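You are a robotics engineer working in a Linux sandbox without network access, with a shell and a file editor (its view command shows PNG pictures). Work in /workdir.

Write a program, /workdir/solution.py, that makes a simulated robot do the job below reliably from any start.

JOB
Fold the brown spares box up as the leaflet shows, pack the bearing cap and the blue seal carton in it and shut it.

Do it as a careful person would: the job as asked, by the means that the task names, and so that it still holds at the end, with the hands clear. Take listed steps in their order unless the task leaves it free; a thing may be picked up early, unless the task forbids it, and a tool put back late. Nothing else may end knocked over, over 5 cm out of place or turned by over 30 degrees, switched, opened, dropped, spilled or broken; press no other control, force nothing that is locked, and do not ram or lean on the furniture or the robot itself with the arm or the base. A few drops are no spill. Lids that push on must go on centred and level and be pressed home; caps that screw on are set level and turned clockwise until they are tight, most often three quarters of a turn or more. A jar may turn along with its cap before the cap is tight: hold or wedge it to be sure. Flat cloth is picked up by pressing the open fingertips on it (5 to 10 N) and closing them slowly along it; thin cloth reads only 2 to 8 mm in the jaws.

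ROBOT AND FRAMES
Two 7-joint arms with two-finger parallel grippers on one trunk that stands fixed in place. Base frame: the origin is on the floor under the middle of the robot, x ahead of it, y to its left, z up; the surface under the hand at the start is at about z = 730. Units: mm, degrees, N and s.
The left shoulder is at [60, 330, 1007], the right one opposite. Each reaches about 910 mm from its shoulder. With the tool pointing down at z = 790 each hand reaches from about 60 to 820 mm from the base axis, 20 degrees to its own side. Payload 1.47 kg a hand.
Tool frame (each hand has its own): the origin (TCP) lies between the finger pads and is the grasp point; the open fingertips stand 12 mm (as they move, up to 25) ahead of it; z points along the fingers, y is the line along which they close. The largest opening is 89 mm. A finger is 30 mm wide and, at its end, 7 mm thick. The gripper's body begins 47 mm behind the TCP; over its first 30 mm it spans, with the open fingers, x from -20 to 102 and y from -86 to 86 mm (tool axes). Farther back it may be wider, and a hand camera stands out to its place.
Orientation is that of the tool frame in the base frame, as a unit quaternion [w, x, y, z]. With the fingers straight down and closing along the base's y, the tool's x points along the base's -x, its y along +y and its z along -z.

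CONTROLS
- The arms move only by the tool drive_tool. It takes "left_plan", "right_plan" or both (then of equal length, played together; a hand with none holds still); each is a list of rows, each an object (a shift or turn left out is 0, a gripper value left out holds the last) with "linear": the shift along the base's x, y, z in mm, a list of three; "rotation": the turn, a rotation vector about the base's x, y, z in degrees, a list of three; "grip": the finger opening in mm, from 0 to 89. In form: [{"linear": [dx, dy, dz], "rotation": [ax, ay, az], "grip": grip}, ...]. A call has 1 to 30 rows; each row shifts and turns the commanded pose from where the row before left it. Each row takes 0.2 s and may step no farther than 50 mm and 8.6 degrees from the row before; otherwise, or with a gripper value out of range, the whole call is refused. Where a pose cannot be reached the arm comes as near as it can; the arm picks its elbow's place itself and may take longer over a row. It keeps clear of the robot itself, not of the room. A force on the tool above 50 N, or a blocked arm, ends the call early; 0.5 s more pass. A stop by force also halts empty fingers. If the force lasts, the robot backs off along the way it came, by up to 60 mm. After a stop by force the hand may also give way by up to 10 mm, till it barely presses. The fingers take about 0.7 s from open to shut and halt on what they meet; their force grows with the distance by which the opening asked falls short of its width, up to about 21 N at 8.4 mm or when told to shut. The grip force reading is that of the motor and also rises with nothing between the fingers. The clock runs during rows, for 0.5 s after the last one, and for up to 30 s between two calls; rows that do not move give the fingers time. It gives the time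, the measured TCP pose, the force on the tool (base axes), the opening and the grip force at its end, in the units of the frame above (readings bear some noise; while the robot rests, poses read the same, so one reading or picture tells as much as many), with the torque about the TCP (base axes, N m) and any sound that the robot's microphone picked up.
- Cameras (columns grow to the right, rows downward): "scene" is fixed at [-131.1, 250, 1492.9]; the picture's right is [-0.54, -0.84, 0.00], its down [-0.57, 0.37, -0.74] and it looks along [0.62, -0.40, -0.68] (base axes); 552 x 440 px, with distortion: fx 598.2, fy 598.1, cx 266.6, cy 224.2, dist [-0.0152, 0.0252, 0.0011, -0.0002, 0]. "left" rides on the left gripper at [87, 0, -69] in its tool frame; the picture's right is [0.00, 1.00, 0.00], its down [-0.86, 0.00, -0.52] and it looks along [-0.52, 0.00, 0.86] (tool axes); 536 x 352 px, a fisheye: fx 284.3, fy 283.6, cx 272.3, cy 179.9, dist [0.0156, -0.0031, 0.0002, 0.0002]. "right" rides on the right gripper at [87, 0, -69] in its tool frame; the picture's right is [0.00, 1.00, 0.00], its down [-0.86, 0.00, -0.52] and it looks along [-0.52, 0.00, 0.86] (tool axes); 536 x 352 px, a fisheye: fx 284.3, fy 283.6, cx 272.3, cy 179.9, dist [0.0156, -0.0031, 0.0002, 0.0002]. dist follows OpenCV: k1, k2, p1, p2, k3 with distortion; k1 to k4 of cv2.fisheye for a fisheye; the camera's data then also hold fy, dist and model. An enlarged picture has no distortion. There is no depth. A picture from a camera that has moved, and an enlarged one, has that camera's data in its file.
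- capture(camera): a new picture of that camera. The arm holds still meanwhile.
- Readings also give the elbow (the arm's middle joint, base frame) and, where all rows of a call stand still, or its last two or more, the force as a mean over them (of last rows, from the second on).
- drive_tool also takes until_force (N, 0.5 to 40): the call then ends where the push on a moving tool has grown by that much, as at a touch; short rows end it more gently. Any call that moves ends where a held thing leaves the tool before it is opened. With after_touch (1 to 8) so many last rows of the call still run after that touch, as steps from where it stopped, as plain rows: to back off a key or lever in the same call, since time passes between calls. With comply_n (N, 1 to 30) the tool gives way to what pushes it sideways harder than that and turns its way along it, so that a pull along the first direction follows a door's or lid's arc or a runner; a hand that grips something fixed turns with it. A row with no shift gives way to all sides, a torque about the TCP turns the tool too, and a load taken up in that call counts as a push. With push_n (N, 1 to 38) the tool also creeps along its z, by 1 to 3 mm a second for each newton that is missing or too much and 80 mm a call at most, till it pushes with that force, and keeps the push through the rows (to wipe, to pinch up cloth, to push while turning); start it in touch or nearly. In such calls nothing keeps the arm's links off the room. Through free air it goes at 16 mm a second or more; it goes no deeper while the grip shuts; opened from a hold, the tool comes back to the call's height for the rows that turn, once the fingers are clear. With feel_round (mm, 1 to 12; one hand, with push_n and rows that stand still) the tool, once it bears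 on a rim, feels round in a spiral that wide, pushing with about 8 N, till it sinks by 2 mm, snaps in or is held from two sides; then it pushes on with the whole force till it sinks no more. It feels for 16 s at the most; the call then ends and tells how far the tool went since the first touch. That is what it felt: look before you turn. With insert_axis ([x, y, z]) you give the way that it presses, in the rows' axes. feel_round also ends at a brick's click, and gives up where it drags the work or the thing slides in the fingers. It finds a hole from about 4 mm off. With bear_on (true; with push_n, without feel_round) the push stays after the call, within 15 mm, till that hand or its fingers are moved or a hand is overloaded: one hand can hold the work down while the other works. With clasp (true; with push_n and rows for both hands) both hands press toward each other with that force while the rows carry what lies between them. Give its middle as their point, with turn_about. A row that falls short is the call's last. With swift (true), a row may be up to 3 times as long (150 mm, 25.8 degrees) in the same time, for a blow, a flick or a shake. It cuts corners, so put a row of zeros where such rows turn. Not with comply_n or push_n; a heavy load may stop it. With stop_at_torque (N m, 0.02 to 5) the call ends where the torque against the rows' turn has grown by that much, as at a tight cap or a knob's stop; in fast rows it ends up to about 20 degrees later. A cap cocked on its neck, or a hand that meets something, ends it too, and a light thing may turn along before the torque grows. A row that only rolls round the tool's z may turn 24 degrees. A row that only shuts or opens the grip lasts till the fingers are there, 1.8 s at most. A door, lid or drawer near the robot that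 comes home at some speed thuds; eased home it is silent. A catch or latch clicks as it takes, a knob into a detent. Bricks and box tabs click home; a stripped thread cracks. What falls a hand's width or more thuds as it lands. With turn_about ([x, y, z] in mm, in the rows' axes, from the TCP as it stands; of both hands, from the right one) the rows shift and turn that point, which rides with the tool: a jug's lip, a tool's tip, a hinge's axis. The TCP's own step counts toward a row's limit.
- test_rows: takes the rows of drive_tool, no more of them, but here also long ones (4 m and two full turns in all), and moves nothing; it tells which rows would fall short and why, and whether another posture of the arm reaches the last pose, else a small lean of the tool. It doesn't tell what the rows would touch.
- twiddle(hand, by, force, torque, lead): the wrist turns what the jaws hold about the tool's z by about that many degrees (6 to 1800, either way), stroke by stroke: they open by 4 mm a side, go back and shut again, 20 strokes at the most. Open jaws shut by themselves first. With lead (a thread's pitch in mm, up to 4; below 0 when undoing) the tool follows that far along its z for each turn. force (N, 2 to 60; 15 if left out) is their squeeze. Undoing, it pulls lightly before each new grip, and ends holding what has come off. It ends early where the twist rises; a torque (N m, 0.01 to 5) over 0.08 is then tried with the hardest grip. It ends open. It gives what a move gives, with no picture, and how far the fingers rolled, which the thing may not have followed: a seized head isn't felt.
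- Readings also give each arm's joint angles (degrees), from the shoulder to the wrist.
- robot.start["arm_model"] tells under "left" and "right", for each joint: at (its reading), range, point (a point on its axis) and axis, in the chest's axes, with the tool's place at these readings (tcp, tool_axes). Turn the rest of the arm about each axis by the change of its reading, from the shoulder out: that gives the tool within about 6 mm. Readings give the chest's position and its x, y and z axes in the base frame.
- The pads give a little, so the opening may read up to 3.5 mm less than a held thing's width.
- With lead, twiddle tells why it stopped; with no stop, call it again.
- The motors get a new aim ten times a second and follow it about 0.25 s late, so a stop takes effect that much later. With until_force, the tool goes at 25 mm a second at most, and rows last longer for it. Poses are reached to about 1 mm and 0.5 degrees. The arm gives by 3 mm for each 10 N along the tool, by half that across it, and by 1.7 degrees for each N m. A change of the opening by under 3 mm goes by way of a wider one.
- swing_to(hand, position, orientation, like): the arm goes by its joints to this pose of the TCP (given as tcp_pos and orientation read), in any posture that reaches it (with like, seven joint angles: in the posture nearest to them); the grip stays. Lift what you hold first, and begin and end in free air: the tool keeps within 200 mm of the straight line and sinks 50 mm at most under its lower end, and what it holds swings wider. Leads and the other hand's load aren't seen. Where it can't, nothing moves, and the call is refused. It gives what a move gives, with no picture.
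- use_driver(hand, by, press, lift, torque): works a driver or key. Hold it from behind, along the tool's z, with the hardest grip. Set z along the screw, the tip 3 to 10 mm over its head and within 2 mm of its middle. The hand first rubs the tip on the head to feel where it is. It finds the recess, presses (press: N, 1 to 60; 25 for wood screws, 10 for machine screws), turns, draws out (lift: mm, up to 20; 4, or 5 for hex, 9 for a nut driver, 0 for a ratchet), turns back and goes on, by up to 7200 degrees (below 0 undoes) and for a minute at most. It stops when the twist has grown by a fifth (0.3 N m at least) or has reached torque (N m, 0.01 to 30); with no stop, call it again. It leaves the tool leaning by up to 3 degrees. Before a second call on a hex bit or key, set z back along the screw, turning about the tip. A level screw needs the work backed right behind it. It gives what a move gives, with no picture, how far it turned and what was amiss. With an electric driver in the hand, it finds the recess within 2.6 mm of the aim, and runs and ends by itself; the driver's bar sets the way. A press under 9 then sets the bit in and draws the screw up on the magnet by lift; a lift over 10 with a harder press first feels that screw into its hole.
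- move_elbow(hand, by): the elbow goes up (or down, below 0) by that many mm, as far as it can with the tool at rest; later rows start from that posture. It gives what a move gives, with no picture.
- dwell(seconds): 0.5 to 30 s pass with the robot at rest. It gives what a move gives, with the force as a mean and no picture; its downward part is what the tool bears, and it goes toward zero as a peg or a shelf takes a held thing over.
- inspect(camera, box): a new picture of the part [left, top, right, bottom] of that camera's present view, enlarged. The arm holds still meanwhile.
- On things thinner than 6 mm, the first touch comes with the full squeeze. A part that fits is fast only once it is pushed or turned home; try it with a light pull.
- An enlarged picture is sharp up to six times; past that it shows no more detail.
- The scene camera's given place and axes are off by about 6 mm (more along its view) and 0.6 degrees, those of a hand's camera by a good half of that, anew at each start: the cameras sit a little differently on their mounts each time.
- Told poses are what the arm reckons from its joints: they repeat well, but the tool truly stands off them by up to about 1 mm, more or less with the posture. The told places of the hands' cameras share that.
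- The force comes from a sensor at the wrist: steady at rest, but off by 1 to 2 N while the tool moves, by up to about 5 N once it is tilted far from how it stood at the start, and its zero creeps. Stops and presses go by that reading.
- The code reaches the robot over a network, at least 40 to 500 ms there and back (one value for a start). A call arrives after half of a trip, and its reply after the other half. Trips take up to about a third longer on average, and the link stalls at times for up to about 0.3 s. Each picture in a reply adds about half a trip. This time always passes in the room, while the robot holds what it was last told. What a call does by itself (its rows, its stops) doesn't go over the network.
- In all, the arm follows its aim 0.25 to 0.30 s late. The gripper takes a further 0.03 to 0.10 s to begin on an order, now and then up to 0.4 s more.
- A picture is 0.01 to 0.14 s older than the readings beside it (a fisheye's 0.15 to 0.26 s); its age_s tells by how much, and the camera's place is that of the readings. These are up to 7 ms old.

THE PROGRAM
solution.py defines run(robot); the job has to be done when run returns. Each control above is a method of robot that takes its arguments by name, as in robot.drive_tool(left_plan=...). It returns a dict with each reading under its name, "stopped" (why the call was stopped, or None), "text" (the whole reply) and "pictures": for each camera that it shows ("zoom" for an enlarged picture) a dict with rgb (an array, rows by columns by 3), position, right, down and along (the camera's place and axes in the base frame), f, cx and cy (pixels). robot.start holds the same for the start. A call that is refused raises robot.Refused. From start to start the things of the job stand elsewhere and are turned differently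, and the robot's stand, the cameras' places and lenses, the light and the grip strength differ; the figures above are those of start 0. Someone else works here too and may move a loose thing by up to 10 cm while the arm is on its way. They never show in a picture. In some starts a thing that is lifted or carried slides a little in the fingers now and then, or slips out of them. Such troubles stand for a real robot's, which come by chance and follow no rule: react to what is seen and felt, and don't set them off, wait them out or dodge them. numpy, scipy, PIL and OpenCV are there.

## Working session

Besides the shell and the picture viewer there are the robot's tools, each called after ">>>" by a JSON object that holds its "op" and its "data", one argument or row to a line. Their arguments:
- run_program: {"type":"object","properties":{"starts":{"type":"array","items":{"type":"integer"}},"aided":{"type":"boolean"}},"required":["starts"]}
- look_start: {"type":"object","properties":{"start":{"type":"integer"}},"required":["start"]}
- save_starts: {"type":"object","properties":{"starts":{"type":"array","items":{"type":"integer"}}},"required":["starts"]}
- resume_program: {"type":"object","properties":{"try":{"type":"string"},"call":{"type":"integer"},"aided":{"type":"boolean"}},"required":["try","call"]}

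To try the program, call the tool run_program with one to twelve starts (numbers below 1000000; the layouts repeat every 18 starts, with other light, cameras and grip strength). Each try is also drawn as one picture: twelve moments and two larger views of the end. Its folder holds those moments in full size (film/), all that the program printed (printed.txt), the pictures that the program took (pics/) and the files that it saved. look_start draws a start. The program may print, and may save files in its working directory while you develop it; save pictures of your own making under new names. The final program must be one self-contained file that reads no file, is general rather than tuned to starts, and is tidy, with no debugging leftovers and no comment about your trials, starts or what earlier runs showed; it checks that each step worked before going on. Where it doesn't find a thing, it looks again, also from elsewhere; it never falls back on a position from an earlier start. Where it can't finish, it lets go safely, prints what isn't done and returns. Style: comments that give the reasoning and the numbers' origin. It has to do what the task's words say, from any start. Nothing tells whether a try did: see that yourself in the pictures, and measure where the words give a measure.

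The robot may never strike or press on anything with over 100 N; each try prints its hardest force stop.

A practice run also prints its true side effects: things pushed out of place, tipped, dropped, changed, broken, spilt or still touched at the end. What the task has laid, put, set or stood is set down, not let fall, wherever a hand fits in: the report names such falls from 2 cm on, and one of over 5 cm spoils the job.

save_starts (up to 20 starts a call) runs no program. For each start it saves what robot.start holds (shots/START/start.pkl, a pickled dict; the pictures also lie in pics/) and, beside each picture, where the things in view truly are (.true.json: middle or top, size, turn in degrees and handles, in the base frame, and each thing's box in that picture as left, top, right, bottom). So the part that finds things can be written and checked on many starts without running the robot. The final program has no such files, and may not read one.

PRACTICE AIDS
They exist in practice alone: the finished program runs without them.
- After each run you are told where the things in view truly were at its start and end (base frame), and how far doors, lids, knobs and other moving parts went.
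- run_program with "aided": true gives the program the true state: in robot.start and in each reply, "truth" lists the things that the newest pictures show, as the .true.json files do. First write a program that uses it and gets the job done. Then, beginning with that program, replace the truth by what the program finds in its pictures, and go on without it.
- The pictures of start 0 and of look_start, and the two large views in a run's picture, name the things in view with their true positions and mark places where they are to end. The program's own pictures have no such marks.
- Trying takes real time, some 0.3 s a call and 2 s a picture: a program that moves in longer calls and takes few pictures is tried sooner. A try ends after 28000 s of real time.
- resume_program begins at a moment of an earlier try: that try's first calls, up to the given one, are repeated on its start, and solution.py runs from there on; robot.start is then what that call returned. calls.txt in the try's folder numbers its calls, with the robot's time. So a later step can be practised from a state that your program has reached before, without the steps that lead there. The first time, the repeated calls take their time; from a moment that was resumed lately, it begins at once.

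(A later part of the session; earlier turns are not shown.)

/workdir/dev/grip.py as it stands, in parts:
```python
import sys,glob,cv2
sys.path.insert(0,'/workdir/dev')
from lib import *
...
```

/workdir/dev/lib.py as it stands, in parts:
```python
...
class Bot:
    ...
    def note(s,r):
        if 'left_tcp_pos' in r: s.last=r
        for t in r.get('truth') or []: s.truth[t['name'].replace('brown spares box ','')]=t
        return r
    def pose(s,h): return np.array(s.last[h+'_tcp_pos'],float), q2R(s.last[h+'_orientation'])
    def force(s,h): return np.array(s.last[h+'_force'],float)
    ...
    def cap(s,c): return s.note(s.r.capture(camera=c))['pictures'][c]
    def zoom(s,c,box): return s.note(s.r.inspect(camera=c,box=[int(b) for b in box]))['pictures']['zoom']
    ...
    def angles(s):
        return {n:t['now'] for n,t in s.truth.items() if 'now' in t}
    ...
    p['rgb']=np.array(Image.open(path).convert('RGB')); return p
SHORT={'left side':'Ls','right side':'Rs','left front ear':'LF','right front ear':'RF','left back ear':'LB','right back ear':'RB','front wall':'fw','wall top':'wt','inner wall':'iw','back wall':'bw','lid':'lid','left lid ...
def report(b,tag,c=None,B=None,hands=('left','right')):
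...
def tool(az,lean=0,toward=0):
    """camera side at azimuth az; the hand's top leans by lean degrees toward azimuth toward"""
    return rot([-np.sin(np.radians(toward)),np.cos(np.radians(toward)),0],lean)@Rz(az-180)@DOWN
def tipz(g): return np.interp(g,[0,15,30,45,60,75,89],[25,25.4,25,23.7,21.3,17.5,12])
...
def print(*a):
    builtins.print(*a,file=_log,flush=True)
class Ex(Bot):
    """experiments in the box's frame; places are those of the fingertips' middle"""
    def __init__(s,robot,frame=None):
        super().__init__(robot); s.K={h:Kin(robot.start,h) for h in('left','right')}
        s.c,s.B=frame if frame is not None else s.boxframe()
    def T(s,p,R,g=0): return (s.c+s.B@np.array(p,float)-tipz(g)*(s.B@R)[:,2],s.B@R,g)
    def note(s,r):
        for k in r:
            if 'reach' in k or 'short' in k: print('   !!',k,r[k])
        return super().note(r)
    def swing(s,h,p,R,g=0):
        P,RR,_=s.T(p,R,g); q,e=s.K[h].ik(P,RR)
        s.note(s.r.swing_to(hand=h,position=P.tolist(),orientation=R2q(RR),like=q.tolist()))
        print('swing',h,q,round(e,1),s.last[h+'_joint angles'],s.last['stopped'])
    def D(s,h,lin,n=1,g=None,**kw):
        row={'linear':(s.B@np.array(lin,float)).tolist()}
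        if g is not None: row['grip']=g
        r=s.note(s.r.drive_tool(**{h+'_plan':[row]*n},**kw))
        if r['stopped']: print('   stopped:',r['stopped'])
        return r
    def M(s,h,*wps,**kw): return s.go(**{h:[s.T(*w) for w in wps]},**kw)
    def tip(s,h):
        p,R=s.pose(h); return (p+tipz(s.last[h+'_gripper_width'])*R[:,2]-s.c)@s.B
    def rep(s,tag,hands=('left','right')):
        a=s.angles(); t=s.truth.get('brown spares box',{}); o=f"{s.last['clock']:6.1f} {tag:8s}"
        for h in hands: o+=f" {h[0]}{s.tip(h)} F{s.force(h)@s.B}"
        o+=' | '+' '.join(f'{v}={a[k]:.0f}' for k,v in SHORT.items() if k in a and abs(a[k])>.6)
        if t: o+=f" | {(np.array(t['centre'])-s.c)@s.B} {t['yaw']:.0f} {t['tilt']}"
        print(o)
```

```bash
cd /workdir; cat $(ls -d runs/* | tail -1)/log.txt
```

```text
swing left [22.9 17.6  0.1 97.4 21.6 79.3  7.2] 0.0 [23.0, 17.3, 0.1, 97.8, 21.5, 78.9, 7.3] None
swing right [ 56.7 -13.1   0.  132.8   0.   60.3 155.7] 0.0 [51.7, -13.1, 4.7, 132.8, 1.0, 60.2, 155.0] None
  12.9 start    l[29.9 40.4 15. ] F[ 0.3 -0.4  0. ] r[-162.7  -20.7   15. ] F[ 0.  -0.1  0.1] |  | [0. 0. 1.] 171 0
   stopped: stopped in row 6 (left hand): the force on the tool changed by as much as was asked; the commanded pose now lies on the row's line, as far along as the tool got
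clock: 14.9
left_tcp_pos: [486.3, 37.4, 760.3]
left_orientation: [0.141, 0.973, -0.077, -0.168]
left_force: [0.1, -0.5, 1.5]
left_ft_torque: [0.07, 0.07, -0.01]
left_gripper_width: 0.0
left_grasp_force: 17.6
left_joint angles: [23.8, 35.0, 2.8, 104.7, 25.2, 55.7, 0.0]
left_elbow: [252.1, 243.1, 1217.1]
right_tcp_pos: [277.0, 1.5, 770.5]
right_orientation: [0.001, -0.651, 0.759, -0.001]
right_force: [0.0, -0.2, 0.2]
right_ft_torque: [0.04, 0.0, 0.0]
right_gripper_width: 0.0
right_grasp_force: 15.9
right_joint angles: [50.2, 8.9, 6.3, 144.5, -2.4, 26.7, 157.4]
right_elbow: [118.0, -252.0, 1288.1]
left joints allow a turn about the tool's z of: [230.0, -190.0]
chest position: [-0.1, 0.1, 1007.1]
chest axes: [[1.0, 0.0, 0.0], [0.0, 1.0, 0.0], [0.0, 0.0, 1.0]]
stopped in row 6 (left hand): the force on the tool changed by as much as was asked; the commanded pose now lies on the row's line, as far along as the tool got
  14.9 touch    l[30.6 40.5  7.7] F[ 0.2 -0.5  1.5] r[-162.8  -20.2   15.5] F[ 0.  -0.2  0.2] |  | [0. 0. 1.] 171 0
  16.8 bear     l[30.9 40.1  6.8] F[-1.3  3.8 13.4] r[-162.9  -20.2   15.5] F[ 0.2 -0.1  0.2] |  | [0. 0. 1.] 171 0
   stopped: stopped in row 18 (right hand): the force on the tool changed by as much as was asked; the commanded pose now lies on the row's line, as far along as the tool got
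  21.2 table    l[30.9 40.   6.9] F[-0.3  3.4 11.7] r[-163.4  -20.4   -0.3] F[0.1 0.  0.1] |  | [0. 0. 1.] 171 0
  22.4 table    l[30.9 39.9  6.9] F[-0.3  3.3 11.8] r[-163.3  -20.4   -0.3] F[ 0.1 -0.1  0.1] |  | [0. 0. 1.] 171 0
  23.4 up       l[30.9 39.9  6.9] F[-0.1  3.2 11.5] r[-163.3  -20.5   -0.2] F[-0.  -0.6  0. ] |  | [0. 0. 1.] 171 0
   stopped: stopped in row 8 (right hand): the force on the tool changed by as much as was asked; the commanded pose now lies on the row's line, as far along as the tool got
  25.7 edge     l[31.  39.9  6.9] F[ 0.   3.  11.4] r[-158.5  -21.     0. ] F[-0.8 -0.3 -0.4] |  | [0. 0. 1.] 171 0
  26.7 a3       r[-158.5  -20.4    2.8] F[0.1 0.2 0.2] |  | [0. 0. 1.] 171 0
  27.7 a6       r[-157.8  -20.8    4.8] F[ 0.  -0.2  0. ] |  | [0. 0. 1.] 171 0
  28.8 a10      r[-157.7  -20.7    9.4] F[ 0.1 -0.1 -0.2] |  | [0. 0. 1.] 171 0
  29.8 a15      r[-156.5  -20.2   13.7] F[0.1 0.  0.1] |  | [0. 0. 1.] 171 0
  30.8 a20      r[-155.3  -20.3   18.2] F[ 0.  -0.1  0.1] |  | [ 0.2 -1.   1. ] 171 0
  31.9 a30      r[-151.5  -20.8   27. ] F[-0.1 -0.   0. ] |  | [ 0.2 -1.   1. ] 171 0
  32.9 a40      r[-145.8  -20.7   33.7] F[-0.1 -0.1  0.2] |  | [ 0.2 -1.   1. ] 171 0
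  32.9 cap      l[31.1 39.7  6.8] F[-1.4  3.9 13.6] r[-145.8  -20.7   33.7] F[-0.1 -0.1  0.2] |  | [ 0.2 -1.   1. ] 171 0
  34.3 push     r[-135.8  -20.8   33.8] F[-0.1  0.1  0.2] |  | [ 0.2 -1.   1. ] 171 0
  35.3 push     r[-126.1  -20.1   34.1] F[-0.   0.1 -0.1] |  | [ 0.2 -1.   1. ] 171 0
  36.4 push     r[-116.   -20.7   34. ] F[-0.   0.2  0.3] |  | [ 0.2 -1.   1. ] 171 0
  37.4 push     r[-105.8  -20.2   33.8] F[-0.   0.1  0.2] |  | [ 0.2 -1.   1. ] 171 0
  38.4 push     r[-95.8 -21.1  33.6] F[-0.2 -0.   0.2] |  | [ 0.2 -1.   1. ] 171 0
  39.4 push     r[-85.9 -20.5  33.9] F[-0.3  0.1  0.1] |  | [ 0.2 -1.   1. ] 171 0
  40.5 push     r[-75.9 -20.8  34.1] F[-0.1  0.1  0.2] |  | [ 0.2 -1.   1. ] 171 0
  41.5 back     r[-86.  -20.8  34.2] F[-0.1  0.1 -0.1] |  | [ 0.2 -1.   1. ] 171 0
  42.5 back     r[-96.  -20.4  34. ] F[ 0.2 -0.1  0.2] |  | [ 0.2 -1.   1. ] 171 0
  43.5 back     r[-105.4  -20.4   33.4] F[-0.1 -0.1  0.1] |  | [ 0.2 -1.   1. ] 171 0
  44.5 back     r[-115.6  -20.3   33.2] F[-0.   0.2  0.1] |  | [ 0.2 -1.   1. ] 171 0
  45.5 back     r[-126.4  -20.4   33.8] F[ 0.  -0.2  0.3] |  | [ 0.2 -1.   1. ] 171 0
  46.6 back     r[-135.9  -20.6   33.9] F[-0.4  0.   0.5] |  | [ 0.2 -1.   1. ] 171 0
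  47.6 back     r[-145.8  -20.4   34.2] F[ 0.  -0.2  0. ] |  | [ 0.2 -1.   1. ] 171 0
  58.4 wait     r[-146.   -20.3   34. ] F[-0.1 -0.1  0.1] |  | [ 0.2 -1.   1. ] 171 0
  69.1 wait     r[-146.   -20.3   34. ] F[-0.1  0.1  0.1] |  | [ 1.1 -0.8  1. ] 171 0
  79.9 wait     r[-146.   -20.3   34. ] F[0.  0.  0.1] |  | [ 1.1 -0.8  1. ] 171 0
  79.9 cap      l[31.7 38.7  6.6] F[-0.5  2.9 12.8] r[-146.   -20.3   34. ] F[0.  0.  0.1] |  | [ 1.1 -0.8  1. ] 171 0
69.54592227935791
```

```bash
cd /workdir; cat > solution.py <<'EOF'
import sys; sys.path.insert(0,'/workdir/dev')
from lib import *
def run(robot):
    b=Ex(robot); t0=time.time(); H=['right']
    b.rep('edge'); p0=b.tip('right'); RR=tool(-90)
    L=52.5
    for bias in (0.6,1.0,1.5,2.0):
        b.M('right',(p0+[-2,0,8],RR)); b.M('right',(p0+[-2,0,.3],RR))
        b.D('right',[2+bias,0,0]); b.rep(f'bias{bias}')
        last=np.array([-L,0,0])
        for a in [3,6,10,15,20,30,40]:
            p=np.array([-L*np.cos(np.radians(a)),0,L*np.sin(np.radians(a))])
            b.D('right',p-last); last=p; b.rep(f'a{a}',H)
            if a==10 and b.angles()['right side']<2: break
        else: break
    b.cap('scene'); b.rep(f'cap')
    for i in range(7):
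        b.D('right',[10,0,0]); b.rep(f'push',H)
    for i in range(7):
        b.D('right',[-10,0,0]); b.rep(f'back',H)
    for i in range(3):
        b.note(robot.dwell(seconds=10)); b.rep(f'wait',H)
    b.cap('scene'); b.rep(f'cap')
    print(time.time()-t0)
EOF
head -12 runs/006_start9/calls.txt
```

```text
1 3.9 s swing_to
2 10.9 s swing_to
3 12.9 s drive_tool
4 14.9 s drive_tool
5 16.8 s drive_tool
6 21.2 s drive_tool
7 22.4 s drive_tool
8 23.4 s drive_tool
9 25.7 s drive_tool
10 26.7 s drive_tool
11 27.7 s drive_tool
12 28.8 s drive_tool
```

>>> {"op": "resume_program", "data": {
  "try": "006_start9",
  "call": 9,
  "aided": true
}}

```text
start 9: the program ran to its end; ended at 98 s after 43 calls; force stops 0; side effects: spares box is still touched; picture: runs/007_start9/film.png
truly, at the start (base frame, mm): brown spares box middle [441.0, -4.0, 731.0], turned 171.0 degrees; bearing cap middle [689.0, 107.0, 742.0], turned -1.0 degrees; brown spares box inside top [441.0, -5.0, 733.0], turned 171.0 degrees; blue seal carton middle [508.0, 283.0, 741.0], turned 109.0 degrees; brown spares box back wall middle [423.0, -115.0, 731.0], turned to -0.0 degrees (shut 90.0, open 0.0); brown spares box left back ear middle [549.0, -134.0, 731.0], turned to 0.0 degrees (shut 90.0, open 0.0); brown spares box lid middle [406.0, -220.0, 731.0], turned to 0.0 degrees (shut 90.0, open 0.0); brown spares box left side middle [567.0, -24.0, 731.0], turned to 0.0 degrees (shut 90.0, open 0.0); brown spares box left lid wing middle [521.0, -242.0, 731.0], turned to 0.0 degrees (shut 90.0, open 0.0); brown spares box right back ear middle [298.0, -94.0, 731.0], turned to 0.0 degrees (shut 90.0, open 0.0); brown spares box right lid wing middle [290.0, -205.0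, 731.0], turned to 0.0 degrees (shut 90.0, open 0.0); brown spares box right side middle [315.0, 16.0, 731.0], turned to 0.0 degrees (shut 90.0, open 0.0); brown spares box inner wall middle [468.0, 164.0, 731.0], turned to -0.0 degrees (shut 90.0, open 0.0); brown spares box wall top middle [463.0, 136.0, 731.0], turned to -0.0 degrees (shut 90.0, open 0.0); brown spares box front wall middle [459.0, 107.0, 731.0], turned to -0.0 degrees (shut 90.0, open 0.0); brown spares box lid flap middle [390.0, -321.0, 731.0], turned to 0.0 degrees (shut 90.0, open 0.0)
truly, at the end (base frame, mm): brown spares box middle [442.0, -5.0, 731.0], turned 171.0 degrees; bearing cap middle [689.0, 107.0, 742.0], turned -1.0 degrees; brown spares box inside top [441.0, -7.0, 733.0], turned 171.0 degrees; blue seal carton middle [508.0, 283.0, 741.0], turned 109.0 degrees; brown spares box right side middle [316.0, 15.0, 731.0], turned to 0.0 degrees (shut 90.0, open 0.0); brown spares box front wall middle [460.0, 105.0, 731.0], turned to 0.0 degrees (shut 90.0, open 0.0); brown spares box right back ear middle [298.0, -95.0, 732.0], turned to 0.0 degrees (shut 90.0, open 0.0); brown spares box left side middle [567.0, -26.0, 731.0], turned to 0.0 degrees (shut 90.0, open 0.0); brown spares box wall top middle [464.0, 134.0, 732.0], turned to -0.0 degrees (shut 90.0, open 0.0); brown spares box left front ear middle [585.0, 85.0, 732.0], turned to 0.0 degrees (shut 90.0, open 0.0); brown spares box inner wall middle [469.0, 162.0, 732.0], turned to -0.0 degrees (shut 90.0, open 0.0); brown spares box right front ear middle [334.0, 126.0, 732.0], turned to 0.0 degrees (shut 90.0, open 0.0); brown spares box back wall middle [423.0, -116.0, 731.0], turned to 0.0 degrees (shut 90.0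, open 0.0); brown spares box left back ear middle [549.0, -136.0, 732.0], turned to 0.0 degrees (shut 90.0, open 0.0); brown spares box right lid wing middle [290.0, -206.0, 732.0], turned to 0.0 degrees (shut 90.0, open 0.0); brown spares box lid middle [406.0, -222.0, 732.0], turned to -0.0 degrees (shut 90.0, open 0.0)
truly, parts that move: brown spares box back wall turns from 90 (shut) to 0 (open) degrees: -0 at the start, -0 to -0 on the way, 0 at the end; brown spares box left back ear turns from 90 (shut) to 0 (open) degrees: 0 at the start, 0 to 0 on the way, 0 at the end; brown spares box lid turns from 90 (shut) to 0 (open) degrees: 0 at the start, 0 to 0 on the way, -0 at the end; brown spares box left side turns from 90 (shut) to 0 (open) degrees: 0 at the start, 0 to 0 on the way, 0 at the end; brown spares box left lid wing turns from 90 (shut) to 0 (open) degrees: 0 at the start, 0 to 0 on the way, 0 at the end; brown spares box right back ear turns from 90 (shut) to 0 (open) degrees: 0 at the start, 0 to 0 on the way, 0 at the end; brown spares box right lid wing turns from 90 (shut) to 0 (open) degrees: 0 at the start, 0 to 0 on the way, 0 at the end; brown spares box right side turns from 90 (shut) to 0 (open) degrees: 0 at the start, 0 to 0.1 on the way, 0 at the end
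```

```bash
cd /workdir; cat $(ls -d runs/* | tail -1)/log.txt
```

```text
  25.7 edge     l[31.1 39.9  6.7] F[ 0.   3.  11.4] r[-158.4  -20.8    0. ] F[-0.8 -0.3 -0.4] |  | [0. 0. 1.] 171 0
  28.8 bias0.6  l[31.1 39.8  6.7] F[ 0.2  3.1 11.3] r[-157.8  -20.     1.3] F[-0.7 -0.   1.1] |  | [0. 0. 1.] 171 0
  29.8 a3       r[-157.6  -20.3    3.3] F[ 0.  -0.1  0.1] |  | [ 0.2 -1.   1. ] 171 0
  30.8 a6       r[-157.   -20.5    5.8] F[ 0.  -0.1  0.1] |  | [ 0.2 -1.   1. ] 171 0
  31.8 a10      r[-157.2  -20.4   10.1] F[-0.   0.1  0.1] |  | [ 0.2 -1.   1. ] 171 0
  34.9 bias1.0  l[31.3 39.6  6.6] F[-1.3  3.7 13.3] r[-157.3  -20.3    1.2] F[-1.2 -0.4  2.8] |  | [ 0.2 -1.   1. ] 171 0
  35.9 a3       r[-157.5  -20.4    2.6] F[-0.   0.1  0.1] |  | [ 0.2 -1.   1. ] 171 0
  37.0 a6       r[-156.6  -21.     5.6] F[0.1 0.  0. ] |  | [ 0.2 -1.   1. ] 171 0
  38.0 a10      r[-156.7  -19.9    9. ] F[0.1 0.  0.2] |  | [ 0.2 -1.   1. ] 171 0
  41.0 bias1.5  l[31.3 39.5  6.6] F[-0.9  3.6 13.2] r[-157.4  -19.9    1.4] F[-2.3 -0.4  3.5] |  | [ 0.2 -1.   1. ] 171 0
  42.0 a3       r[-156.2  -20.4    2.7] F[0.3 0.1 0. ] |  | [ 0.2 -1.   1. ] 171 0
  43.1 a6       r[-156.7  -20.5    5.8] F[0.  0.  0.2] |  | [ 0.2 -1.   1. ] 171 0
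  44.1 a10      r[-156.   -21.     9.1] F[0.  0.  0.1] |  | [ 0.2 -1.   1. ] 171 0
  47.2 bias2.0  l[31.4 39.4  6.6] F[-0.8  3.4 13.1] r[-157.   -21.1    1.6] F[-1.7 -0.7  3.5] |  | [ 0.2 -1.   1. ] 171 0
  48.2 a3       r[-156.   -21.4    2.8] F[ 0.  -0.1  0.1] |  | [ 0.2 -1.   1. ] 171 0
  49.2 a6       r[-156.4  -21.5    5.7] F[0.1 0.  0.1] |  | [ 0.2 -1.   1. ] 171 0
  50.2 a10      r[-156.1  -21.6    8.8] F[0.1 0.1 0.1] |  | [ 0.2 -1.   1. ] 171 0
  50.2 cap      l[31.2 39.2  6.8] F[-0.8  3.4 13.2] r[-156.1  -21.6    8.8] F[0.1 0.1 0.1] |  | [ 0.2 -1.   1. ] 171 0
  51.7 push     r[-145.7  -20.6    9.5] F[0.  0.  0.1] |  | [ 0.2 -1.   1. ] 171 0
  52.7 push     r[-135.9  -21.9    9.5] F[-0.1  0.2  0.1] |  | [ 0.2 -1.   1. ] 171 0
  53.7 push     r[-126.1  -21.6    9.2] F[ 0.  -0.1  0.2] |  | [ 0.2 -1.   1. ] 171 0
  54.8 push     r[-115.6  -21.5    9.5] F[-0.   0.1  0.1] |  | [ 0.2 -1.   1. ] 171 0
  55.8 push     r[-106.   -21.5    8.9] F[0.  0.  0.2] |  | [ 0.2 -1.   1. ] 171 0
  56.8 push     r[-95.2 -21.2   9.4] F[-0.1  0.2  0.1] |  | [ 0.2 -1.   1. ] 171 0
  57.8 push     r[-86.2 -21.6   9.1] F[-0.2 -0.   0.1] |  | [ 0.2 -1.   1. ] 171 0
  58.8 back     r[-95.5 -21.1   9.3] F[ 0.  -0.1  0.3] |  | [ 0.2 -1.   1. ] 171 0
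  59.9 back     r[-105.8  -21.2    9.8] F[-0.1 -0.1  0.4] |  | [ 0.2 -1.   1. ] 171 0
  60.9 back     r[-115.1  -22.     9.6] F[ 0.1 -0.1  0.1] |  | [ 1.1 -0.8  1. ] 171 0
  61.9 back     r[-125.8  -20.9    9.9] F[0.1 0.  0.1] |  | [ 1.1 -0.8  1. ] 171 0
  62.9 back     r[-135.7  -21.6    9.6] F[0.1 0.  0.1] |  | [ 1.1 -0.8  1. ] 171 0
  64.0 back     r[-145.8  -21.7    9.4] F[ 0.1 -0.1  0.1] |  | [ 1.1 -0.8  1. ] 171 0
  65.0 back     r[-156.2  -21.2    9.2] F[-0.1 -0.2  0.2] |  | [ 1.1 -0.8  1. ] 171 0
  75.7 wait     r[-156.2  -21.1    9.2] F[0.  0.  0.3] |  | [ 1.1 -0.8  1. ] 171 0
  86.5 wait     r[-156.2  -21.1    9.2] F[ 0.1 -0.1  0.2] |  | [ 1.1 -0.8  1. ] 171 0
  97.3 wait     r[-156.2  -21.1    9.2] F[ 0.1 -0.1  0.4] |  | [ 1.1 -0.8  1. ] 171 0
  97.3 cap      l[31.8 38.5  6.8] F[-0.1  2.3 12.7] r[-156.2  -21.1    9.2] F[ 0.1 -0.1  0.4] |  | [ 1.1 -0.8  1. ] 171 0
66.71172785758972
```

```bash
cd /workdir; python3 - <<'EOF'
s=open('dev/lib.py').read()
s=s.replace("def T(s,p,R,g=0): return (s.c+s.B@np.array(p,float)-tipz(g)*(s.B@R)[:,2],s.B@R,g)","def T(s,p,R,g=0,f=0,x=0): return (s.c+s.B@np.array(p,float)-s.B@R@[x,f*g/2,tipz(g)],s.B@R,g)")
s=s.replace("def swing(s,h,p,R,g=0):\n        P,RR,_=s.T(p,R,g)","def swing(s,h,p,R,*a):\n        P,RR,_=s.T(p,R,*a)")
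s=s.replace("p,R=s.pose(h); return (p+tipz(s.last[h+'_gripper_width'])*R[:,2]-s.c)@s.B","p,R=s.pose(h); g=s.last[h+'_gripper_width']; return (p+R@[0,s.f[h]*g/2,tipz(g)]-s.c)@s.B")
s=s.replace("        s.c,s.B=frame if","        s.f={'left':0,'right':0}\n        s.c,s.B=frame if")
open('dev/lib.py','w').write(s)
EOF
cat > solution.py <<'EOF'
import sys; sys.path.insert(0,'/workdir/dev')
from lib import *
def run(robot):
    b=Ex(robot); t0=time.time(); H=['right']
    RR=tool(-90,8,180); print(RR); f=1 if RR[0,1]<0 else -1; b.f['right']=f; g=60
    b.M('right',([-160,-20,30],tool(-90))); b.M('right',([-158,-20,30],RR,g,f));  b.M('right',([-158,-20,6],RR,g,f))
    b.D('right',[0,0,-1],20,until_force=2); b.rep('table')
    b.D('right',[1,0,0],10,until_force=3); b.rep('edge')
    p0=b.tip('right')
    L=52.5
    for bias in (0.8,1.5):
        b.D('right',[bias,0,0]); b.rep(f'bias{bias}')
        last=np.array([-L,0,0])
        for a in [3,6,10,15,20,30,40]:
            p=np.array([-L*np.cos(np.radians(a)),0,L*np.sin(np.radians(a))])
            b.D('right',p-last); last=p; b.rep(f'a{a}',H)
            if a==10 and b.angles()['right side']<2: break
        else: break
        b.M('right',(p0+[-4,0,8],RR,g,f)); b.M('right',(p0+[-4,0,0],RR,g,f)); b.D('right',[1,0,0],10,until_force=3); b.rep('edge')
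    for i in range(7):
        b.D('right',[10,0,0]); b.rep(f'push',H)
    for i in range(4):
        b.D('right',[-10,0,0]); b.rep(f'back',H)
    for i in range(2):
        b.note(robot.dwell(seconds=10)); b.rep(f'wait',H)
    print(time.time()-t0)
EOF
```

```text
(no output)
```

>>> {"op": "resume_program", "data": {
  "try": "006_start9",
  "call": 5,
  "aided": true
}}

```text
start 9: the program ran to its end; ended at 76 s after 32 calls; force stops 0; side effects: spares box is still touched; spares box right side is still touched; picture: runs/008_start9/film.png
truly, at the start (base frame, mm): brown spares box middle [441.0, -4.0, 731.0], turned 171.0 degrees; bearing cap middle [689.0, 107.0, 742.0], turned -1.0 degrees; brown spares box inside top [441.0, -5.0, 733.0], turned 171.0 degrees; blue seal carton middle [508.0, 283.0, 741.0], turned 109.0 degrees; brown spares box back wall middle [423.0, -115.0, 731.0], turned to -0.0 degrees (shut 90.0, open 0.0); brown spares box left back ear middle [549.0, -134.0, 731.0], turned to 0.0 degrees (shut 90.0, open 0.0); brown spares box lid middle [406.0, -220.0, 731.0], turned to 0.0 degrees (shut 90.0, open 0.0); brown spares box left side middle [567.0, -24.0, 731.0], turned to 0.0 degrees (shut 90.0, open 0.0); brown spares box left lid wing middle [521.0, -242.0, 731.0], turned to 0.0 degrees (shut 90.0, open 0.0); brown spares box right back ear middle [298.0, -94.0, 731.0], turned to 0.0 degrees (shut 90.0, open 0.0); brown spares box right lid wing middle [290.0, -205.0, 731.0], turned to 0.0 degrees (shut 90.0, open 0.0); brown spares box right side middle [315.0, 16.0, 731.0], turned to 0.0 degrees (shut 90.0, open 0.0); brown spares box inner wall middle [468.0, 164.0, 731.0], turned to -0.0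 degrees (shut 90.0, open 0.0); brown spares box wall top middle [463.0, 136.0, 731.0], turned to -0.0 degrees (shut 90.0, open 0.0); brown spares box front wall middle [459.0, 107.0, 731.0], turned to -0.0 degrees (shut 90.0, open 0.0); brown spares box lid flap middle [390.0, -321.0, 731.0], turned to 0.0 degrees (shut 90.0, open 0.0)
truly, at the end (base frame, mm): brown spares box middle [441.0, -5.0, 731.0], turned 171.0 degrees; bearing cap middle [689.0, 107.0, 742.0], turned -1.0 degrees; brown spares box inside top [441.0, -7.0, 733.0], turned 171.0 degrees; blue seal carton middle [508.0, 283.0, 741.0], turned 109.0 degrees; brown spares box right side middle [316.0, 16.0, 731.0], turned to -0.0 degrees (shut 90.0, open 0.0); brown spares box front wall middle [459.0, 106.0, 731.0], turned to 0.0 degrees (shut 90.0, open 0.0); brown spares box right back ear middle [298.0, -95.0, 732.0], turned to 0.1 degrees (shut 90.0, open 0.0); brown spares box left side middle [567.0, -25.0, 731.0], turned to 0.0 degrees (shut 90.0, open 0.0); brown spares box wall top middle [464.0, 134.0, 732.0], turned to -0.0 degrees (shut 90.0, open 0.0); brown spares box left front ear middle [585.0, 86.0, 732.0], turned to 0.0 degrees (shut 90.0, open 0.0); brown spares box back wall middle [423.0, -116.0, 731.0], turned to 0.0 degrees (shut 90.0, open 0.0); brown spares box inner wall middle [469.0, 162.0, 732.0], turned to -0.0 degrees (shut 90.0, open 0.0); brown spares box right front ear middle [334.0, 127.0, 732.0], turned to 0.0 degrees (shut 90.0, open 0.0); brown spares box left back ear middle [548.0, -136.0, 732.0], turned to 0.0 degrees (shut 90.0, open 0.0); brown spares box right lid wing middle [290.0, -206.0, 732.0], turned to 0.0 degrees (shut 90.0, open 0.0); brown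 spares box lid middle [406.0, -221.0, 732.0], turned to -0.0 degrees (shut 90.0, open 0.0)
truly, parts that move: brown spares box back wall turns from 90 (shut) to 0 (open) degrees: -0 at the start, -0 to -0 on the way, 0 at the end; brown spares box left back ear turns from 90 (shut) to 0 (open) degrees: 0 at the start, 0 to 0 on the way, 0 at the end; brown spares box lid turns from 90 (shut) to 0 (open) degrees: 0 at the start, 0 to 0 on the way, -0 at the end; brown spares box left side turns from 90 (shut) to 0 (open) degrees: 0 at the start, 0 to 0 on the way, 0 at the end; brown spares box left lid wing turns from 90 (shut) to 0 (open) degrees: 0 at the start, 0 to 0 on the way, 0 at the end; brown spares box right back ear turns from 90 (shut) to 0 (open) degrees: 0 at the start, 0 to 0.1 on the way, 0.1 at the end; brown spares box right lid wing turns from 90 (shut) to 0 (open) degrees: 0 at the start, 0 to 0 on the way, 0 at the end; brown spares box right side turns from 90 (shut) to 0 (open) degrees: 0 at the start, 0 to 0 on the way, -0 at the end
```

```bash
cd /workdir; cat $(ls -d runs/* | tail -1)/log.txt
```

```text
[[ 0.  -1.   0.1]
 [-1.  -0.  -0. ]
 [ 0.  -0.1 -1. ]]
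   stopped: stopped in row 8 (right hand): the force on the tool changed by as much as was asked; the commanded pose now lies on the row's line, as far along as the tool got
  22.2 table    l[31.  40.   6.7] F[-0.2  3.3 11.7] r[-157.6  -20.5    0.7] F[-0.1 -0.1  0.5] |  | [0. 0. 1.] 171 0
   stopped: stopped in row 8 (right hand): the force on the tool changed by as much as was asked; the commanded pose now lies on the row's line, as far along as the tool got
  24.7 edge     l[31.  40.   6.7] F[-0.1  3.2 11.3] r[-151.1  -20.3    2.5] F[-0.7 -1.   3.4] |  | [0. 0. 1.] 171 0
  25.7 bias0.8  l[31.  40.   6.7] F[-0.1  3.2 11.3] r[-151.   -20.3    2.5] F[-1.9 -1.   4.5] |  | [0. 0. 1.] 171 0
  26.7 a3       r[-149.5  -20.7    3.3] F[0.3 0.1 0.6] |  | [0. 0. 1.] 171 0
  27.7 a6       r[-149.9  -20.7    5.9] F[0.1 0.  0. ] |  | [0. 0. 1.] 171 0
  28.8 a10      r[-148.9  -20.6    9.6] F[ 0.1  0.1 -0.2] |  | [0. 0. 1.] 171 0
   stopped: stopped in row 10 (right hand): the force on the tool changed by as much as was asked; the commanded pose now lies on the row's line, as far along as the tool got
  33.7 edge     l[31.1 39.8  6.7] F[-0.2  2.9 11.4] r[-148.   -20.     3.3] F[ 0.6 -0.   1.3] |  | [0. 0. 1.] 171 0
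  34.7 bias1.5  l[31.1 39.8  6.7] F[-0.   2.8 11.2] r[-148.3  -19.9    3.3] F[-0.9  1.   2.1] |  | [0. 0. 1.] 171 0
  35.7 a3       r[-146.6  -20.6    5. ] F[-0.3  0.4  0.2] |  | [0. 0. 1.] 171 0
  36.7 a6       r[-146.4  -20.3    7.8] F[ 0.1  0.1 -0.1] |  | [0. 0. 1.] 171 0
  37.8 a10      r[-146.   -20.6   11.2] F[ 0.1  0.2 -0.1] |  | [0. 0. 1.] 171 0
  42.6 edge     l[31.2 39.4  6.8] F[-0.1  3.3 11.3] r[-146.6  -21.2    3.5] F[-1.3  0.4  2.5] |  | [ 0.2 -1.   1. ] 171 0
  43.7 push     r[-136.2  -21.4    3.5] F[-0.9  0.2  2.5] |  | [ 0.2 -1.   1. ] 171 0
  44.7 push     r[-125.9  -21.7    3.3] F[-0.8 -0.1  2.9] |  | [ 0.2 -1.   1. ] 171 0
  45.7 push     r[-116.4  -21.5    3.3] F[-1.5 -0.   2.9] |  | [ 0.2 -1.   1. ] 171 0
  46.7 push     r[-105.8  -21.6    3.4] F[-0.8  0.3  2.4] |  | [ 0.2 -1.   1. ] 171 0
  47.7 push     r[-96.1 -22.4   3.1] F[-1.4 -0.7  3.6] |  | [ 0.2 -1.   1. ] 171 0
  48.8 push     r[-85.5 -22.1   3.5] F[-1.3 -1.2  3.2] |  | [ 0.2 -1.   1. ] 171 0
  49.8 push     r[-75.7 -21.2   3.5] F[-1.3  0.2  2.1] |  | [ 0.2 -1.   1. ] 171 0
  50.8 back     r[-85.  -21.7   2.9] F[1.  0.4 1.4] |  | [ 0.2 -1.   1. ] 171 0
  51.8 back     r[-95.3 -21.7   2.6] F[ 1.1 -0.5  1.7] |  | [ 0.2 -1.   1. ] 171 0
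  52.8 back     r[-104.8  -21.     3.4] F[0.9 0.7 2. ] |  | [ 0.2 -1.   1. ] 171 0
  53.9 back     r[-115.3  -21.9    2.6] F[1.1 0.2 1.6] |  | [ 0.2 -1.   1. ] 171 0
  64.6 wait     r[-115.1  -22.     2.6] F[ 0.8 -0.4  1.7] |  | [ 0.2 -1.   1. ] 171 0
  75.4 wait     r[-115.1  -22.     2.6] F[ 0.7 -0.4  1.8] |  | [ 0.2 -1.   1. ] 171 0
57.630980014801025
```

```bash
cd /workdir; cat > solution.py <<'EOF'
import sys; sys.path.insert(0,'/workdir/dev')
from lib import *
def run(robot):
    b=Ex(robot); t0=time.time(); H=['right']
    f=1; b.f['right']=f; g=80
    b.M('right',([-160,-20,30],tool(-90)))
    for tilt,press in ((3,1.5),(2.5,3)):
        RR=tool(-90,tilt,180)
        b.M('right',([-158,-20,15],RR,g,f));  b.M('right',([-158,-20,6],RR,g,f))
        b.D('right',[0,0,-1],20,until_force=2); b.rep('table')
        b.D('right',[0,0,-press]); b.rep('press')
        for i in range(14):
            b.D('right',[.8,0,0]); b.rep('in',H)
            if b.force('right')@b.B[:,0]<-7 or b.tip('right')[0]>-150: break
        b.zoom('right',[60,170,300,330])
        L=52.5
        for i in range(8):
            b.D('right',[.1,0,1]); b.rep('up',H)
        if b.angles()['right side']>2: break
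    else: return
    last=np.array([-L*np.cos(np.radians(6)),0,L*np.sin(np.radians(6))])
    for a in [10,15,20,30,40]:
        p=np.array([-L*np.cos(np.radians(a)),0,L*np.sin(np.radians(a))])
        b.D('right',p-last); last=p; b.rep(f'a{a}',H)
    for i in range(7):
        b.D('right',[10,0,0]); b.rep(f'push',H)
    for i in range(4):
        b.D('right',[-10,0,0]); b.rep(f'back',H)
    for i in range(2):
        b.note(robot.dwell(seconds=10)); b.rep(f'wait',H)
    print(time.time()-t0)
EOF
```

```text
(no output)
```

>>> {"op": "resume_program", "data": {
  "try": "006_start9",
  "call": 5,
  "aided": true
}}

```text
start 9: the program ran to its end; ended at 85 s after 46 calls; force stops 0; side effects: spares box is still touched; picture: runs/009_start9/film.png
truly, at the start (base frame, mm): brown spares box middle [441.0, -4.0, 731.0], turned 171.0 degrees; bearing cap middle [689.0, 107.0, 742.0], turned -1.0 degrees; brown spares box inside top [441.0, -5.0, 733.0], turned 171.0 degrees; blue seal carton middle [508.0, 283.0, 741.0], turned 109.0 degrees; brown spares box back wall middle [423.0, -115.0, 731.0], turned to -0.0 degrees (shut 90.0, open 0.0); brown spares box left back ear middle [549.0, -134.0, 731.0], turned to 0.0 degrees (shut 90.0, open 0.0); brown spares box lid middle [406.0, -220.0, 731.0], turned to 0.0 degrees (shut 90.0, open 0.0); brown spares box left side middle [567.0, -24.0, 731.0], turned to 0.0 degrees (shut 90.0, open 0.0); brown spares box left lid wing middle [521.0, -242.0, 731.0], turned to 0.0 degrees (shut 90.0, open 0.0); brown spares box right back ear middle [298.0, -94.0, 731.0], turned to 0.0 degrees (shut 90.0, open 0.0); brown spares box right lid wing middle [290.0, -205.0, 731.0], turned to 0.0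 degrees (shut 90.0, open 0.0); brown spares box right side middle [315.0, 16.0, 731.0], turned to 0.0 degrees (shut 90.0, open 0.0); brown spares box inner wall middle [468.0, 164.0, 731.0], turned to -0.0 degrees (shut 90.0, open 0.0); brown spares box wall top middle [463.0, 136.0, 731.0], turned to -0.0 degrees (shut 90.0, open 0.0); brown spares box front wall middle [459.0, 107.0, 731.0], turned to -0.0 degrees (shut 90.0, open 0.0); brown spares box lid flap middle [390.0, -321.0, 731.0], turned to 0.0 degrees (shut 90.0, open 0.0)
truly, at the end (base frame, mm): brown spares box middle [443.0, -6.0, 731.0], turned 171.0 degrees; bearing cap middle [689.0, 107.0, 742.0], turned -1.0 degrees; brown spares box inside top [443.0, -8.0, 733.0], turned 171.0 degrees; blue seal carton middle [508.0, 283.0, 741.0], turned 109.0 degrees; brown spares box front wall middle [460.0, 105.0, 731.0], turned to 0.0 degrees (shut 90.0, open 0.0); brown spares box right side middle [317.0, 13.0, 732.0], turned to 0.0 degrees (shut 90.0, open 0.0); brown spares box left side middle [569.0, -25.0, 731.0], turned to 0.0 degrees (shut 90.0, open 0.0); brown spares box wall top middle [464.0, 133.0, 732.0], turned to -0.0 degrees (shut 90.0, open 0.0); brown spares box left front ear middle [586.0, 86.0, 732.0], turned to 0.0 degrees (shut 90.0, open 0.0); brown spares box right back ear middle [301.0, -98.0, 732.0], turned to 0.0 degrees (shut 90.0, open 0.0); brown spares box back wall middle [426.0, -117.0, 731.0], turned to 0.0 degrees (shut 90.0, open 0.0); brown spares box inner wall middle [469.0, 161.0, 732.0], turned to -0.0 degrees (shut 90.0, open 0.0); brown spares box right front ear middle [334.0, 124.0, 732.0], turned to -0.0 degrees (shut 90.0, open 0.0); brown spares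 box left back ear middle [552.0, -136.0, 732.0], turned to 0.0 degrees (shut 90.0, open 0.0); brown spares box right lid wing middle [294.0, -209.0, 732.0], turned to 0.0 degrees (shut 90.0, open 0.0); brown spares box lid middle [410.0, -223.0, 732.0], turned to -0.0 degrees (shut 90.0, open 0.0)
truly, parts that move: brown spares box back wall turns from 90 (shut) to 0 (open) degrees: -0 at the start, -0 to -0 on the way, 0 at the end; brown spares box left back ear turns from 90 (shut) to 0 (open) degrees: 0 at the start, 0 to 0 on the way, 0 at the end; brown spares box lid turns from 90 (shut) to 0 (open) degrees: 0 at the start, 0 to 0 on the way, -0 at the end; brown spares box left side turns from 90 (shut) to 0 (open) degrees: 0 at the start, 0 to 0 on the way, 0 at the end; brown spares box left lid wing turns from 90 (shut) to 0 (open) degrees: 0 at the start, 0 to 0 on the way, 0 at the end; brown spares box right back ear turns from 90 (shut) to 0 (open) degrees: 0 at the start, 0 to 0 on the way, 0 at the end; brown spares box right lid wing turns from 90 (shut) to 0 (open) degrees: 0 at the start, 0 to 0 on the way, 0 at the end; brown spares box right side turns from 90 (shut) to 0 (open) degrees: 0 at the start, 0 to 7.5 on the way, 0 at the end
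```

```bash
cd /workdir; cat $(ls -d runs/* | tail -1)/log.txt | cut -c1-130
```

```text
   stopped: stopped in row 8 (right hand): the force on the tool changed by as much as was asked; the commanded pose now lies on t
  22.5 table    l[31.  40.   6.7] F[-0.2  3.3 11.7] r[-158.2  -20.3    0.4] F[ 0.3 -0.4  0.9] |  | [0. 0. 1.] 171 0
  23.5 press    l[31.  40.   6.7] F[-0.2  3.2 11.6] r[-158.4  -20.3    0.5] F[ 0.4 -0.7  2.3] |  | [0. 0. 1.] 171 0
  24.5 in       r[-158.1  -20.4    0.4] F[-0.4  0.   2.8] |  | [0. 0. 1.] 171 0
  25.5 in       r[-158.2  -20.4    0.5] F[-1.1 -1.5  3.4] |  | [0. 0. 1.] 171 0
  26.6 in       r[-157.6  -20.4    0.4] F[-2.  -0.7  3.5] |  | [0. 0. 1.] 171 0
  27.6 in       r[-157.2  -19.8    0.6] F[-2.  -0.5  3.7] |  | [0. 0. 1.] 171 0
  28.6 in       r[-156.4  -19.9    0.6] F[-2.  -0.7  3.7] |  | [0. 0. 1.] 171 0
  29.6 in       r[-154.6  -19.7    0.5] F[-2.1 -0.2  3.6] |  | [0. 0. 1.] 171 0
  30.6 in       r[-153.9  -19.9    0.5] F[-1.9  0.2  3.1] |  | [0. 0. 1.] 171 0
  31.7 in       r[-152.8  -19.6    0.6] F[-1.8 -0.8  3.5] |  | [0. 0. 1.] 171 0
  32.7 in       r[-152.3  -19.7    0.6] F[-1.7  0.3  3.1] |  | [0. 0. 1.] 171 0
  33.7 in       r[-152.   -19.7    0.5] F[-3.1 -0.7  3.8] |  | [0. 0. 1.] 171 0
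  34.7 in       r[-152.   -19.7    0.5] F[-3.  -0.7  3.8] |  | [0. 0. 1.] 171 0
  35.7 in       r[-151.9  -19.8    0.4] F[-4.6 -0.2  4.1] |  | [0. 0. 1.] 171 0
  36.8 in       r[-152.1  -19.7    0.7] F[-4.8 -0.4  4.5] |  | [0. 0. 1.] 171 0
  37.8 in       r[-151.8  -19.8    0.6] F[-5.9  0.3  4.5] |  | [ 0.2 -1.   1. ] 171 0
  39.2 up       r[-151.5  -19.9    0.4] F[-6.3 -0.9  3.5] |  | [ 1.1 -0.8  1. ] 171 0
  40.3 up       r[-150.9  -20.2    0.4] F[-5.4 -0.8  1.6] |  | [ 1.1 -0.8  1. ] 171 0
  41.4 up       r[-150.6  -20.8    0.7] F[-4.9 -0.7 -0.1] |  | [ 1.1 -0.8  1. ] 171 0
  42.4 up       r[-150.1  -21.4    2.1] F[-4.4 -0.6 -0.5] | Rs=2 | [ 2.1 -0.7  1. ] 171 0
  43.5 up       r[-149.9  -21.5    2.3] F[-5.3 -1.5 -0.6] | Rs=2 | [ 2.3 -1.7  1. ] 171 0
  44.5 up       r[-149.9  -21.5    2.9] F[-4.3 -2.  -0.9] | Rs=3 | [ 2.3 -1.7  1. ] 171 0
  45.5 up       r[-149.9  -21.2    3.9] F[-5.2 -1.3 -1.1] | Rs=4 | [ 2.3 -1.7  1. ] 171 0
  46.5 up       r[-149.6  -21.7    5.4] F[-5.  -1.1 -1.2] | Rs=5 | [ 2.3 -1.7  1. ] 171 0
  47.5 a10      r[-149.1  -21.8    7.9] F[-4.3 -1.1 -1.6] | Rs=8 | [ 2.3 -1.7  1. ] 171 0
  48.6 a15      r[-144.2  -19.4   14.7] F[-0.   0.2  0. ] |  | [ 2.3 -1.7  1. ] 171 0
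  49.6 a20      r[-143.4  -20.2   19.4] F[ 0.   0.  -0.1] |  | [ 2.3 -1.7  1. ] 171 0
  50.6 a30      r[-138.7  -19.4   28. ] F[0.1 0.1 0.1] |  | [ 2.3 -1.7  1. ] 171 0
  51.6 a40      r[-133.4  -19.9   35.4] F[0.1 0.  0. ] |  | [ 2.3 -1.7  1. ] 171 0
  52.7 push     r[-123.5  -19.9   35.2] F[-0.1  0.2  0.2] |  | [ 2.3 -1.7  1. ] 171 0
  53.7 push     r[-114.   -19.8   35.4] F[0.1 0.1 0. ] |  | [ 2.3 -1.7  1. ] 171 0
  54.7 push     r[-103.8  -19.6   35.6] F[-0.1  0.2  0.1] |  | [ 2.3 -1.7  1. ] 171 0
  55.7 push     r[-93.9 -20.6  35.1] F[0.2 0.1 0. ] |  | [ 2.3 -1.7  1. ] 171 0
  56.7 push     r[-83.4 -19.9  35.5] F[-0.2  0.4  0. ] |  | [ 2.3 -1.7  1. ] 171 0
  57.8 push     r[-73.4 -20.1  35.3] F[-0.2 -0.   0.1] |  | [ 2.3 -1.7  1. ] 171 0
  58.8 push     r[-63.7 -20.1  35.6] F[ 0.  -0.1  0.3] |  | [ 2.3 -1.7  1. ] 171 0
  59.8 back     r[-73.6 -20.1  35.6] F[-0.   0.1  0.1] |  | [ 2.3 -1.7  1. ] 171 0
  60.8 back     r[-83.5 -20.   35.6] F[-0.   0.1 -0.1] |  | [ 2.3 -1.7  1. ] 171 0
  61.8 back     r[-93.3 -20.4  35.2] F[0.1 0.1 0. ] |  | [ 2.3 -1.7  1. ] 171 0
  62.9 back     r[-103.5  -19.4   35.6] F[ 0.1 -0.1  0.2] |  | [ 2.3 -1.7  1. ] 171 0
  73.6 wait     r[-103.4  -19.6   35.5] F[0.1 0.  0.2] |  | [ 2.3 -1.7  1. ] 171 0
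  84.4 wait     r[-103.4  -19.6   35.5] F[0.  0.  0.1] |  | [ 2.3 -1.7  1. ] 171 0
67.42390060424805
```

```bash
cd /workdir; ls runs/009_start9/pics; python3 -c "
from PIL import Image
import numpy as np,glob
im=Image.open(sorted(glob.glob('runs/009_start9/pics/*zoom.png'))[0]); a=np.array(im); Image.fromarray((255*(a/255)**.6).astype('uint8')).resize((im.width*2,im.height*2),Image.LANCZOS).save('tmp/a.png')"
```

```text
031_zoom.json
031_zoom.png
```

View /workdir/tmp/a.png

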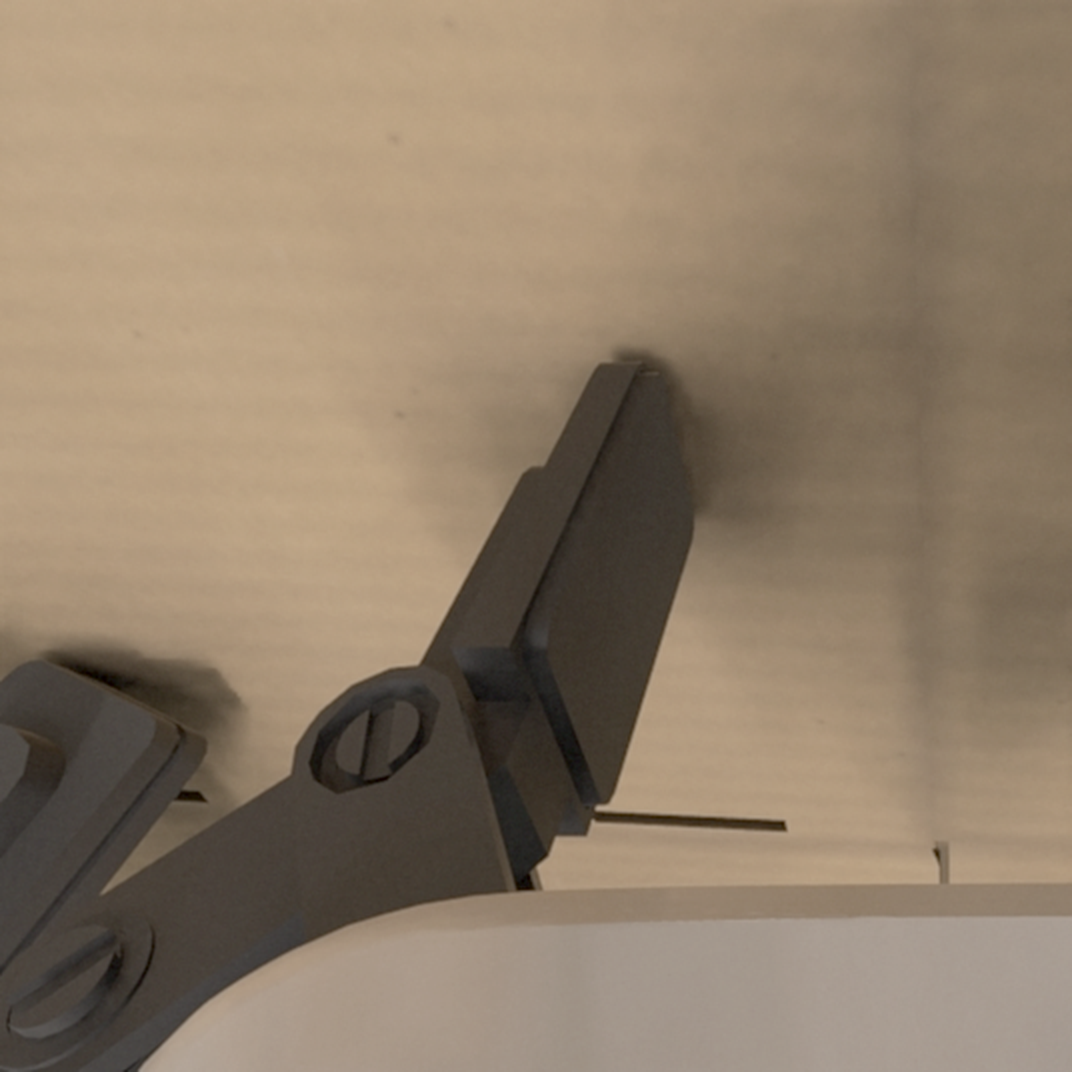

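```bash
cd /workdir; cat > solution.py <<'EOF'
import sys; sys.path.insert(0,'/workdir/dev')
from lib import *
def run(robot):
    b=Ex(robot); t0=time.time(); H=['right']
    f=1; b.f['right']=f; g=80
    b.D('left',[0,0,0],5,push_n=28,bear_on=True);b.rep('bear')
    b.M('right',([-160,-20,30],tool(-90)))
    L=50
    def arc(a): return np.array([-L*np.cos(np.radians(a)),0,L*np.sin(np.radians(a))])
    for top,pre in ((20,1.5),(30,1.5),(45,1.5),(60,1.5)):
        RR=tool(-90,2.5,180)
        b.M('right',([-158,20,40],RR,g,f));  b.M('right',([-158,20,6],RR,g,f))
        b.D('right',[0,0,-1],20,until_force=2)
        b.D('right',[0,0,-1.5]); b.rep('press')
        b.D('right',[1,0,0],20,until_force=6); b.rep('edge')
        b.D('right',[pre,0,0]); b.rep('pre')
        A=np.arange(0,top+1,5.)
        rows=[{'linear':(b.B@(arc(a1)-arc(a0))).tolist()} for a0,a1 in zip(A,A[1:])]
        b.note(robot.drive_tool(right_plan=rows)); b.rep(f'arc{top}')
        b.D('right',[-15,0,0]); b.rep('off',H)
    for x in (-110,-100,-90,-80,-70,-60):
        b.M('right',([-158,20,12],RR,g,f))
        if b.angles()['right side']<20: break
        b.M('right',([-130,20,30],RR,g,f),([x,20,30],RR,g,f),step=8); b.rep(f'x{x}',H)
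        b.M('right',([-150,20,30],RR,g,f)); b.rep('off',H)
    for i in range(2):
        b.note(robot.dwell(seconds=10)); b.rep(f'wait',H)
    print(time.time()-t0)
EOF
sed -i "s/print('   stopped:',r\['stopped'\])/print('   stopped:',r['stopped'][:75]) if 'as was asked' not in r['stopped'] else None/" dev/lib.py
```

```text
(no output)
```

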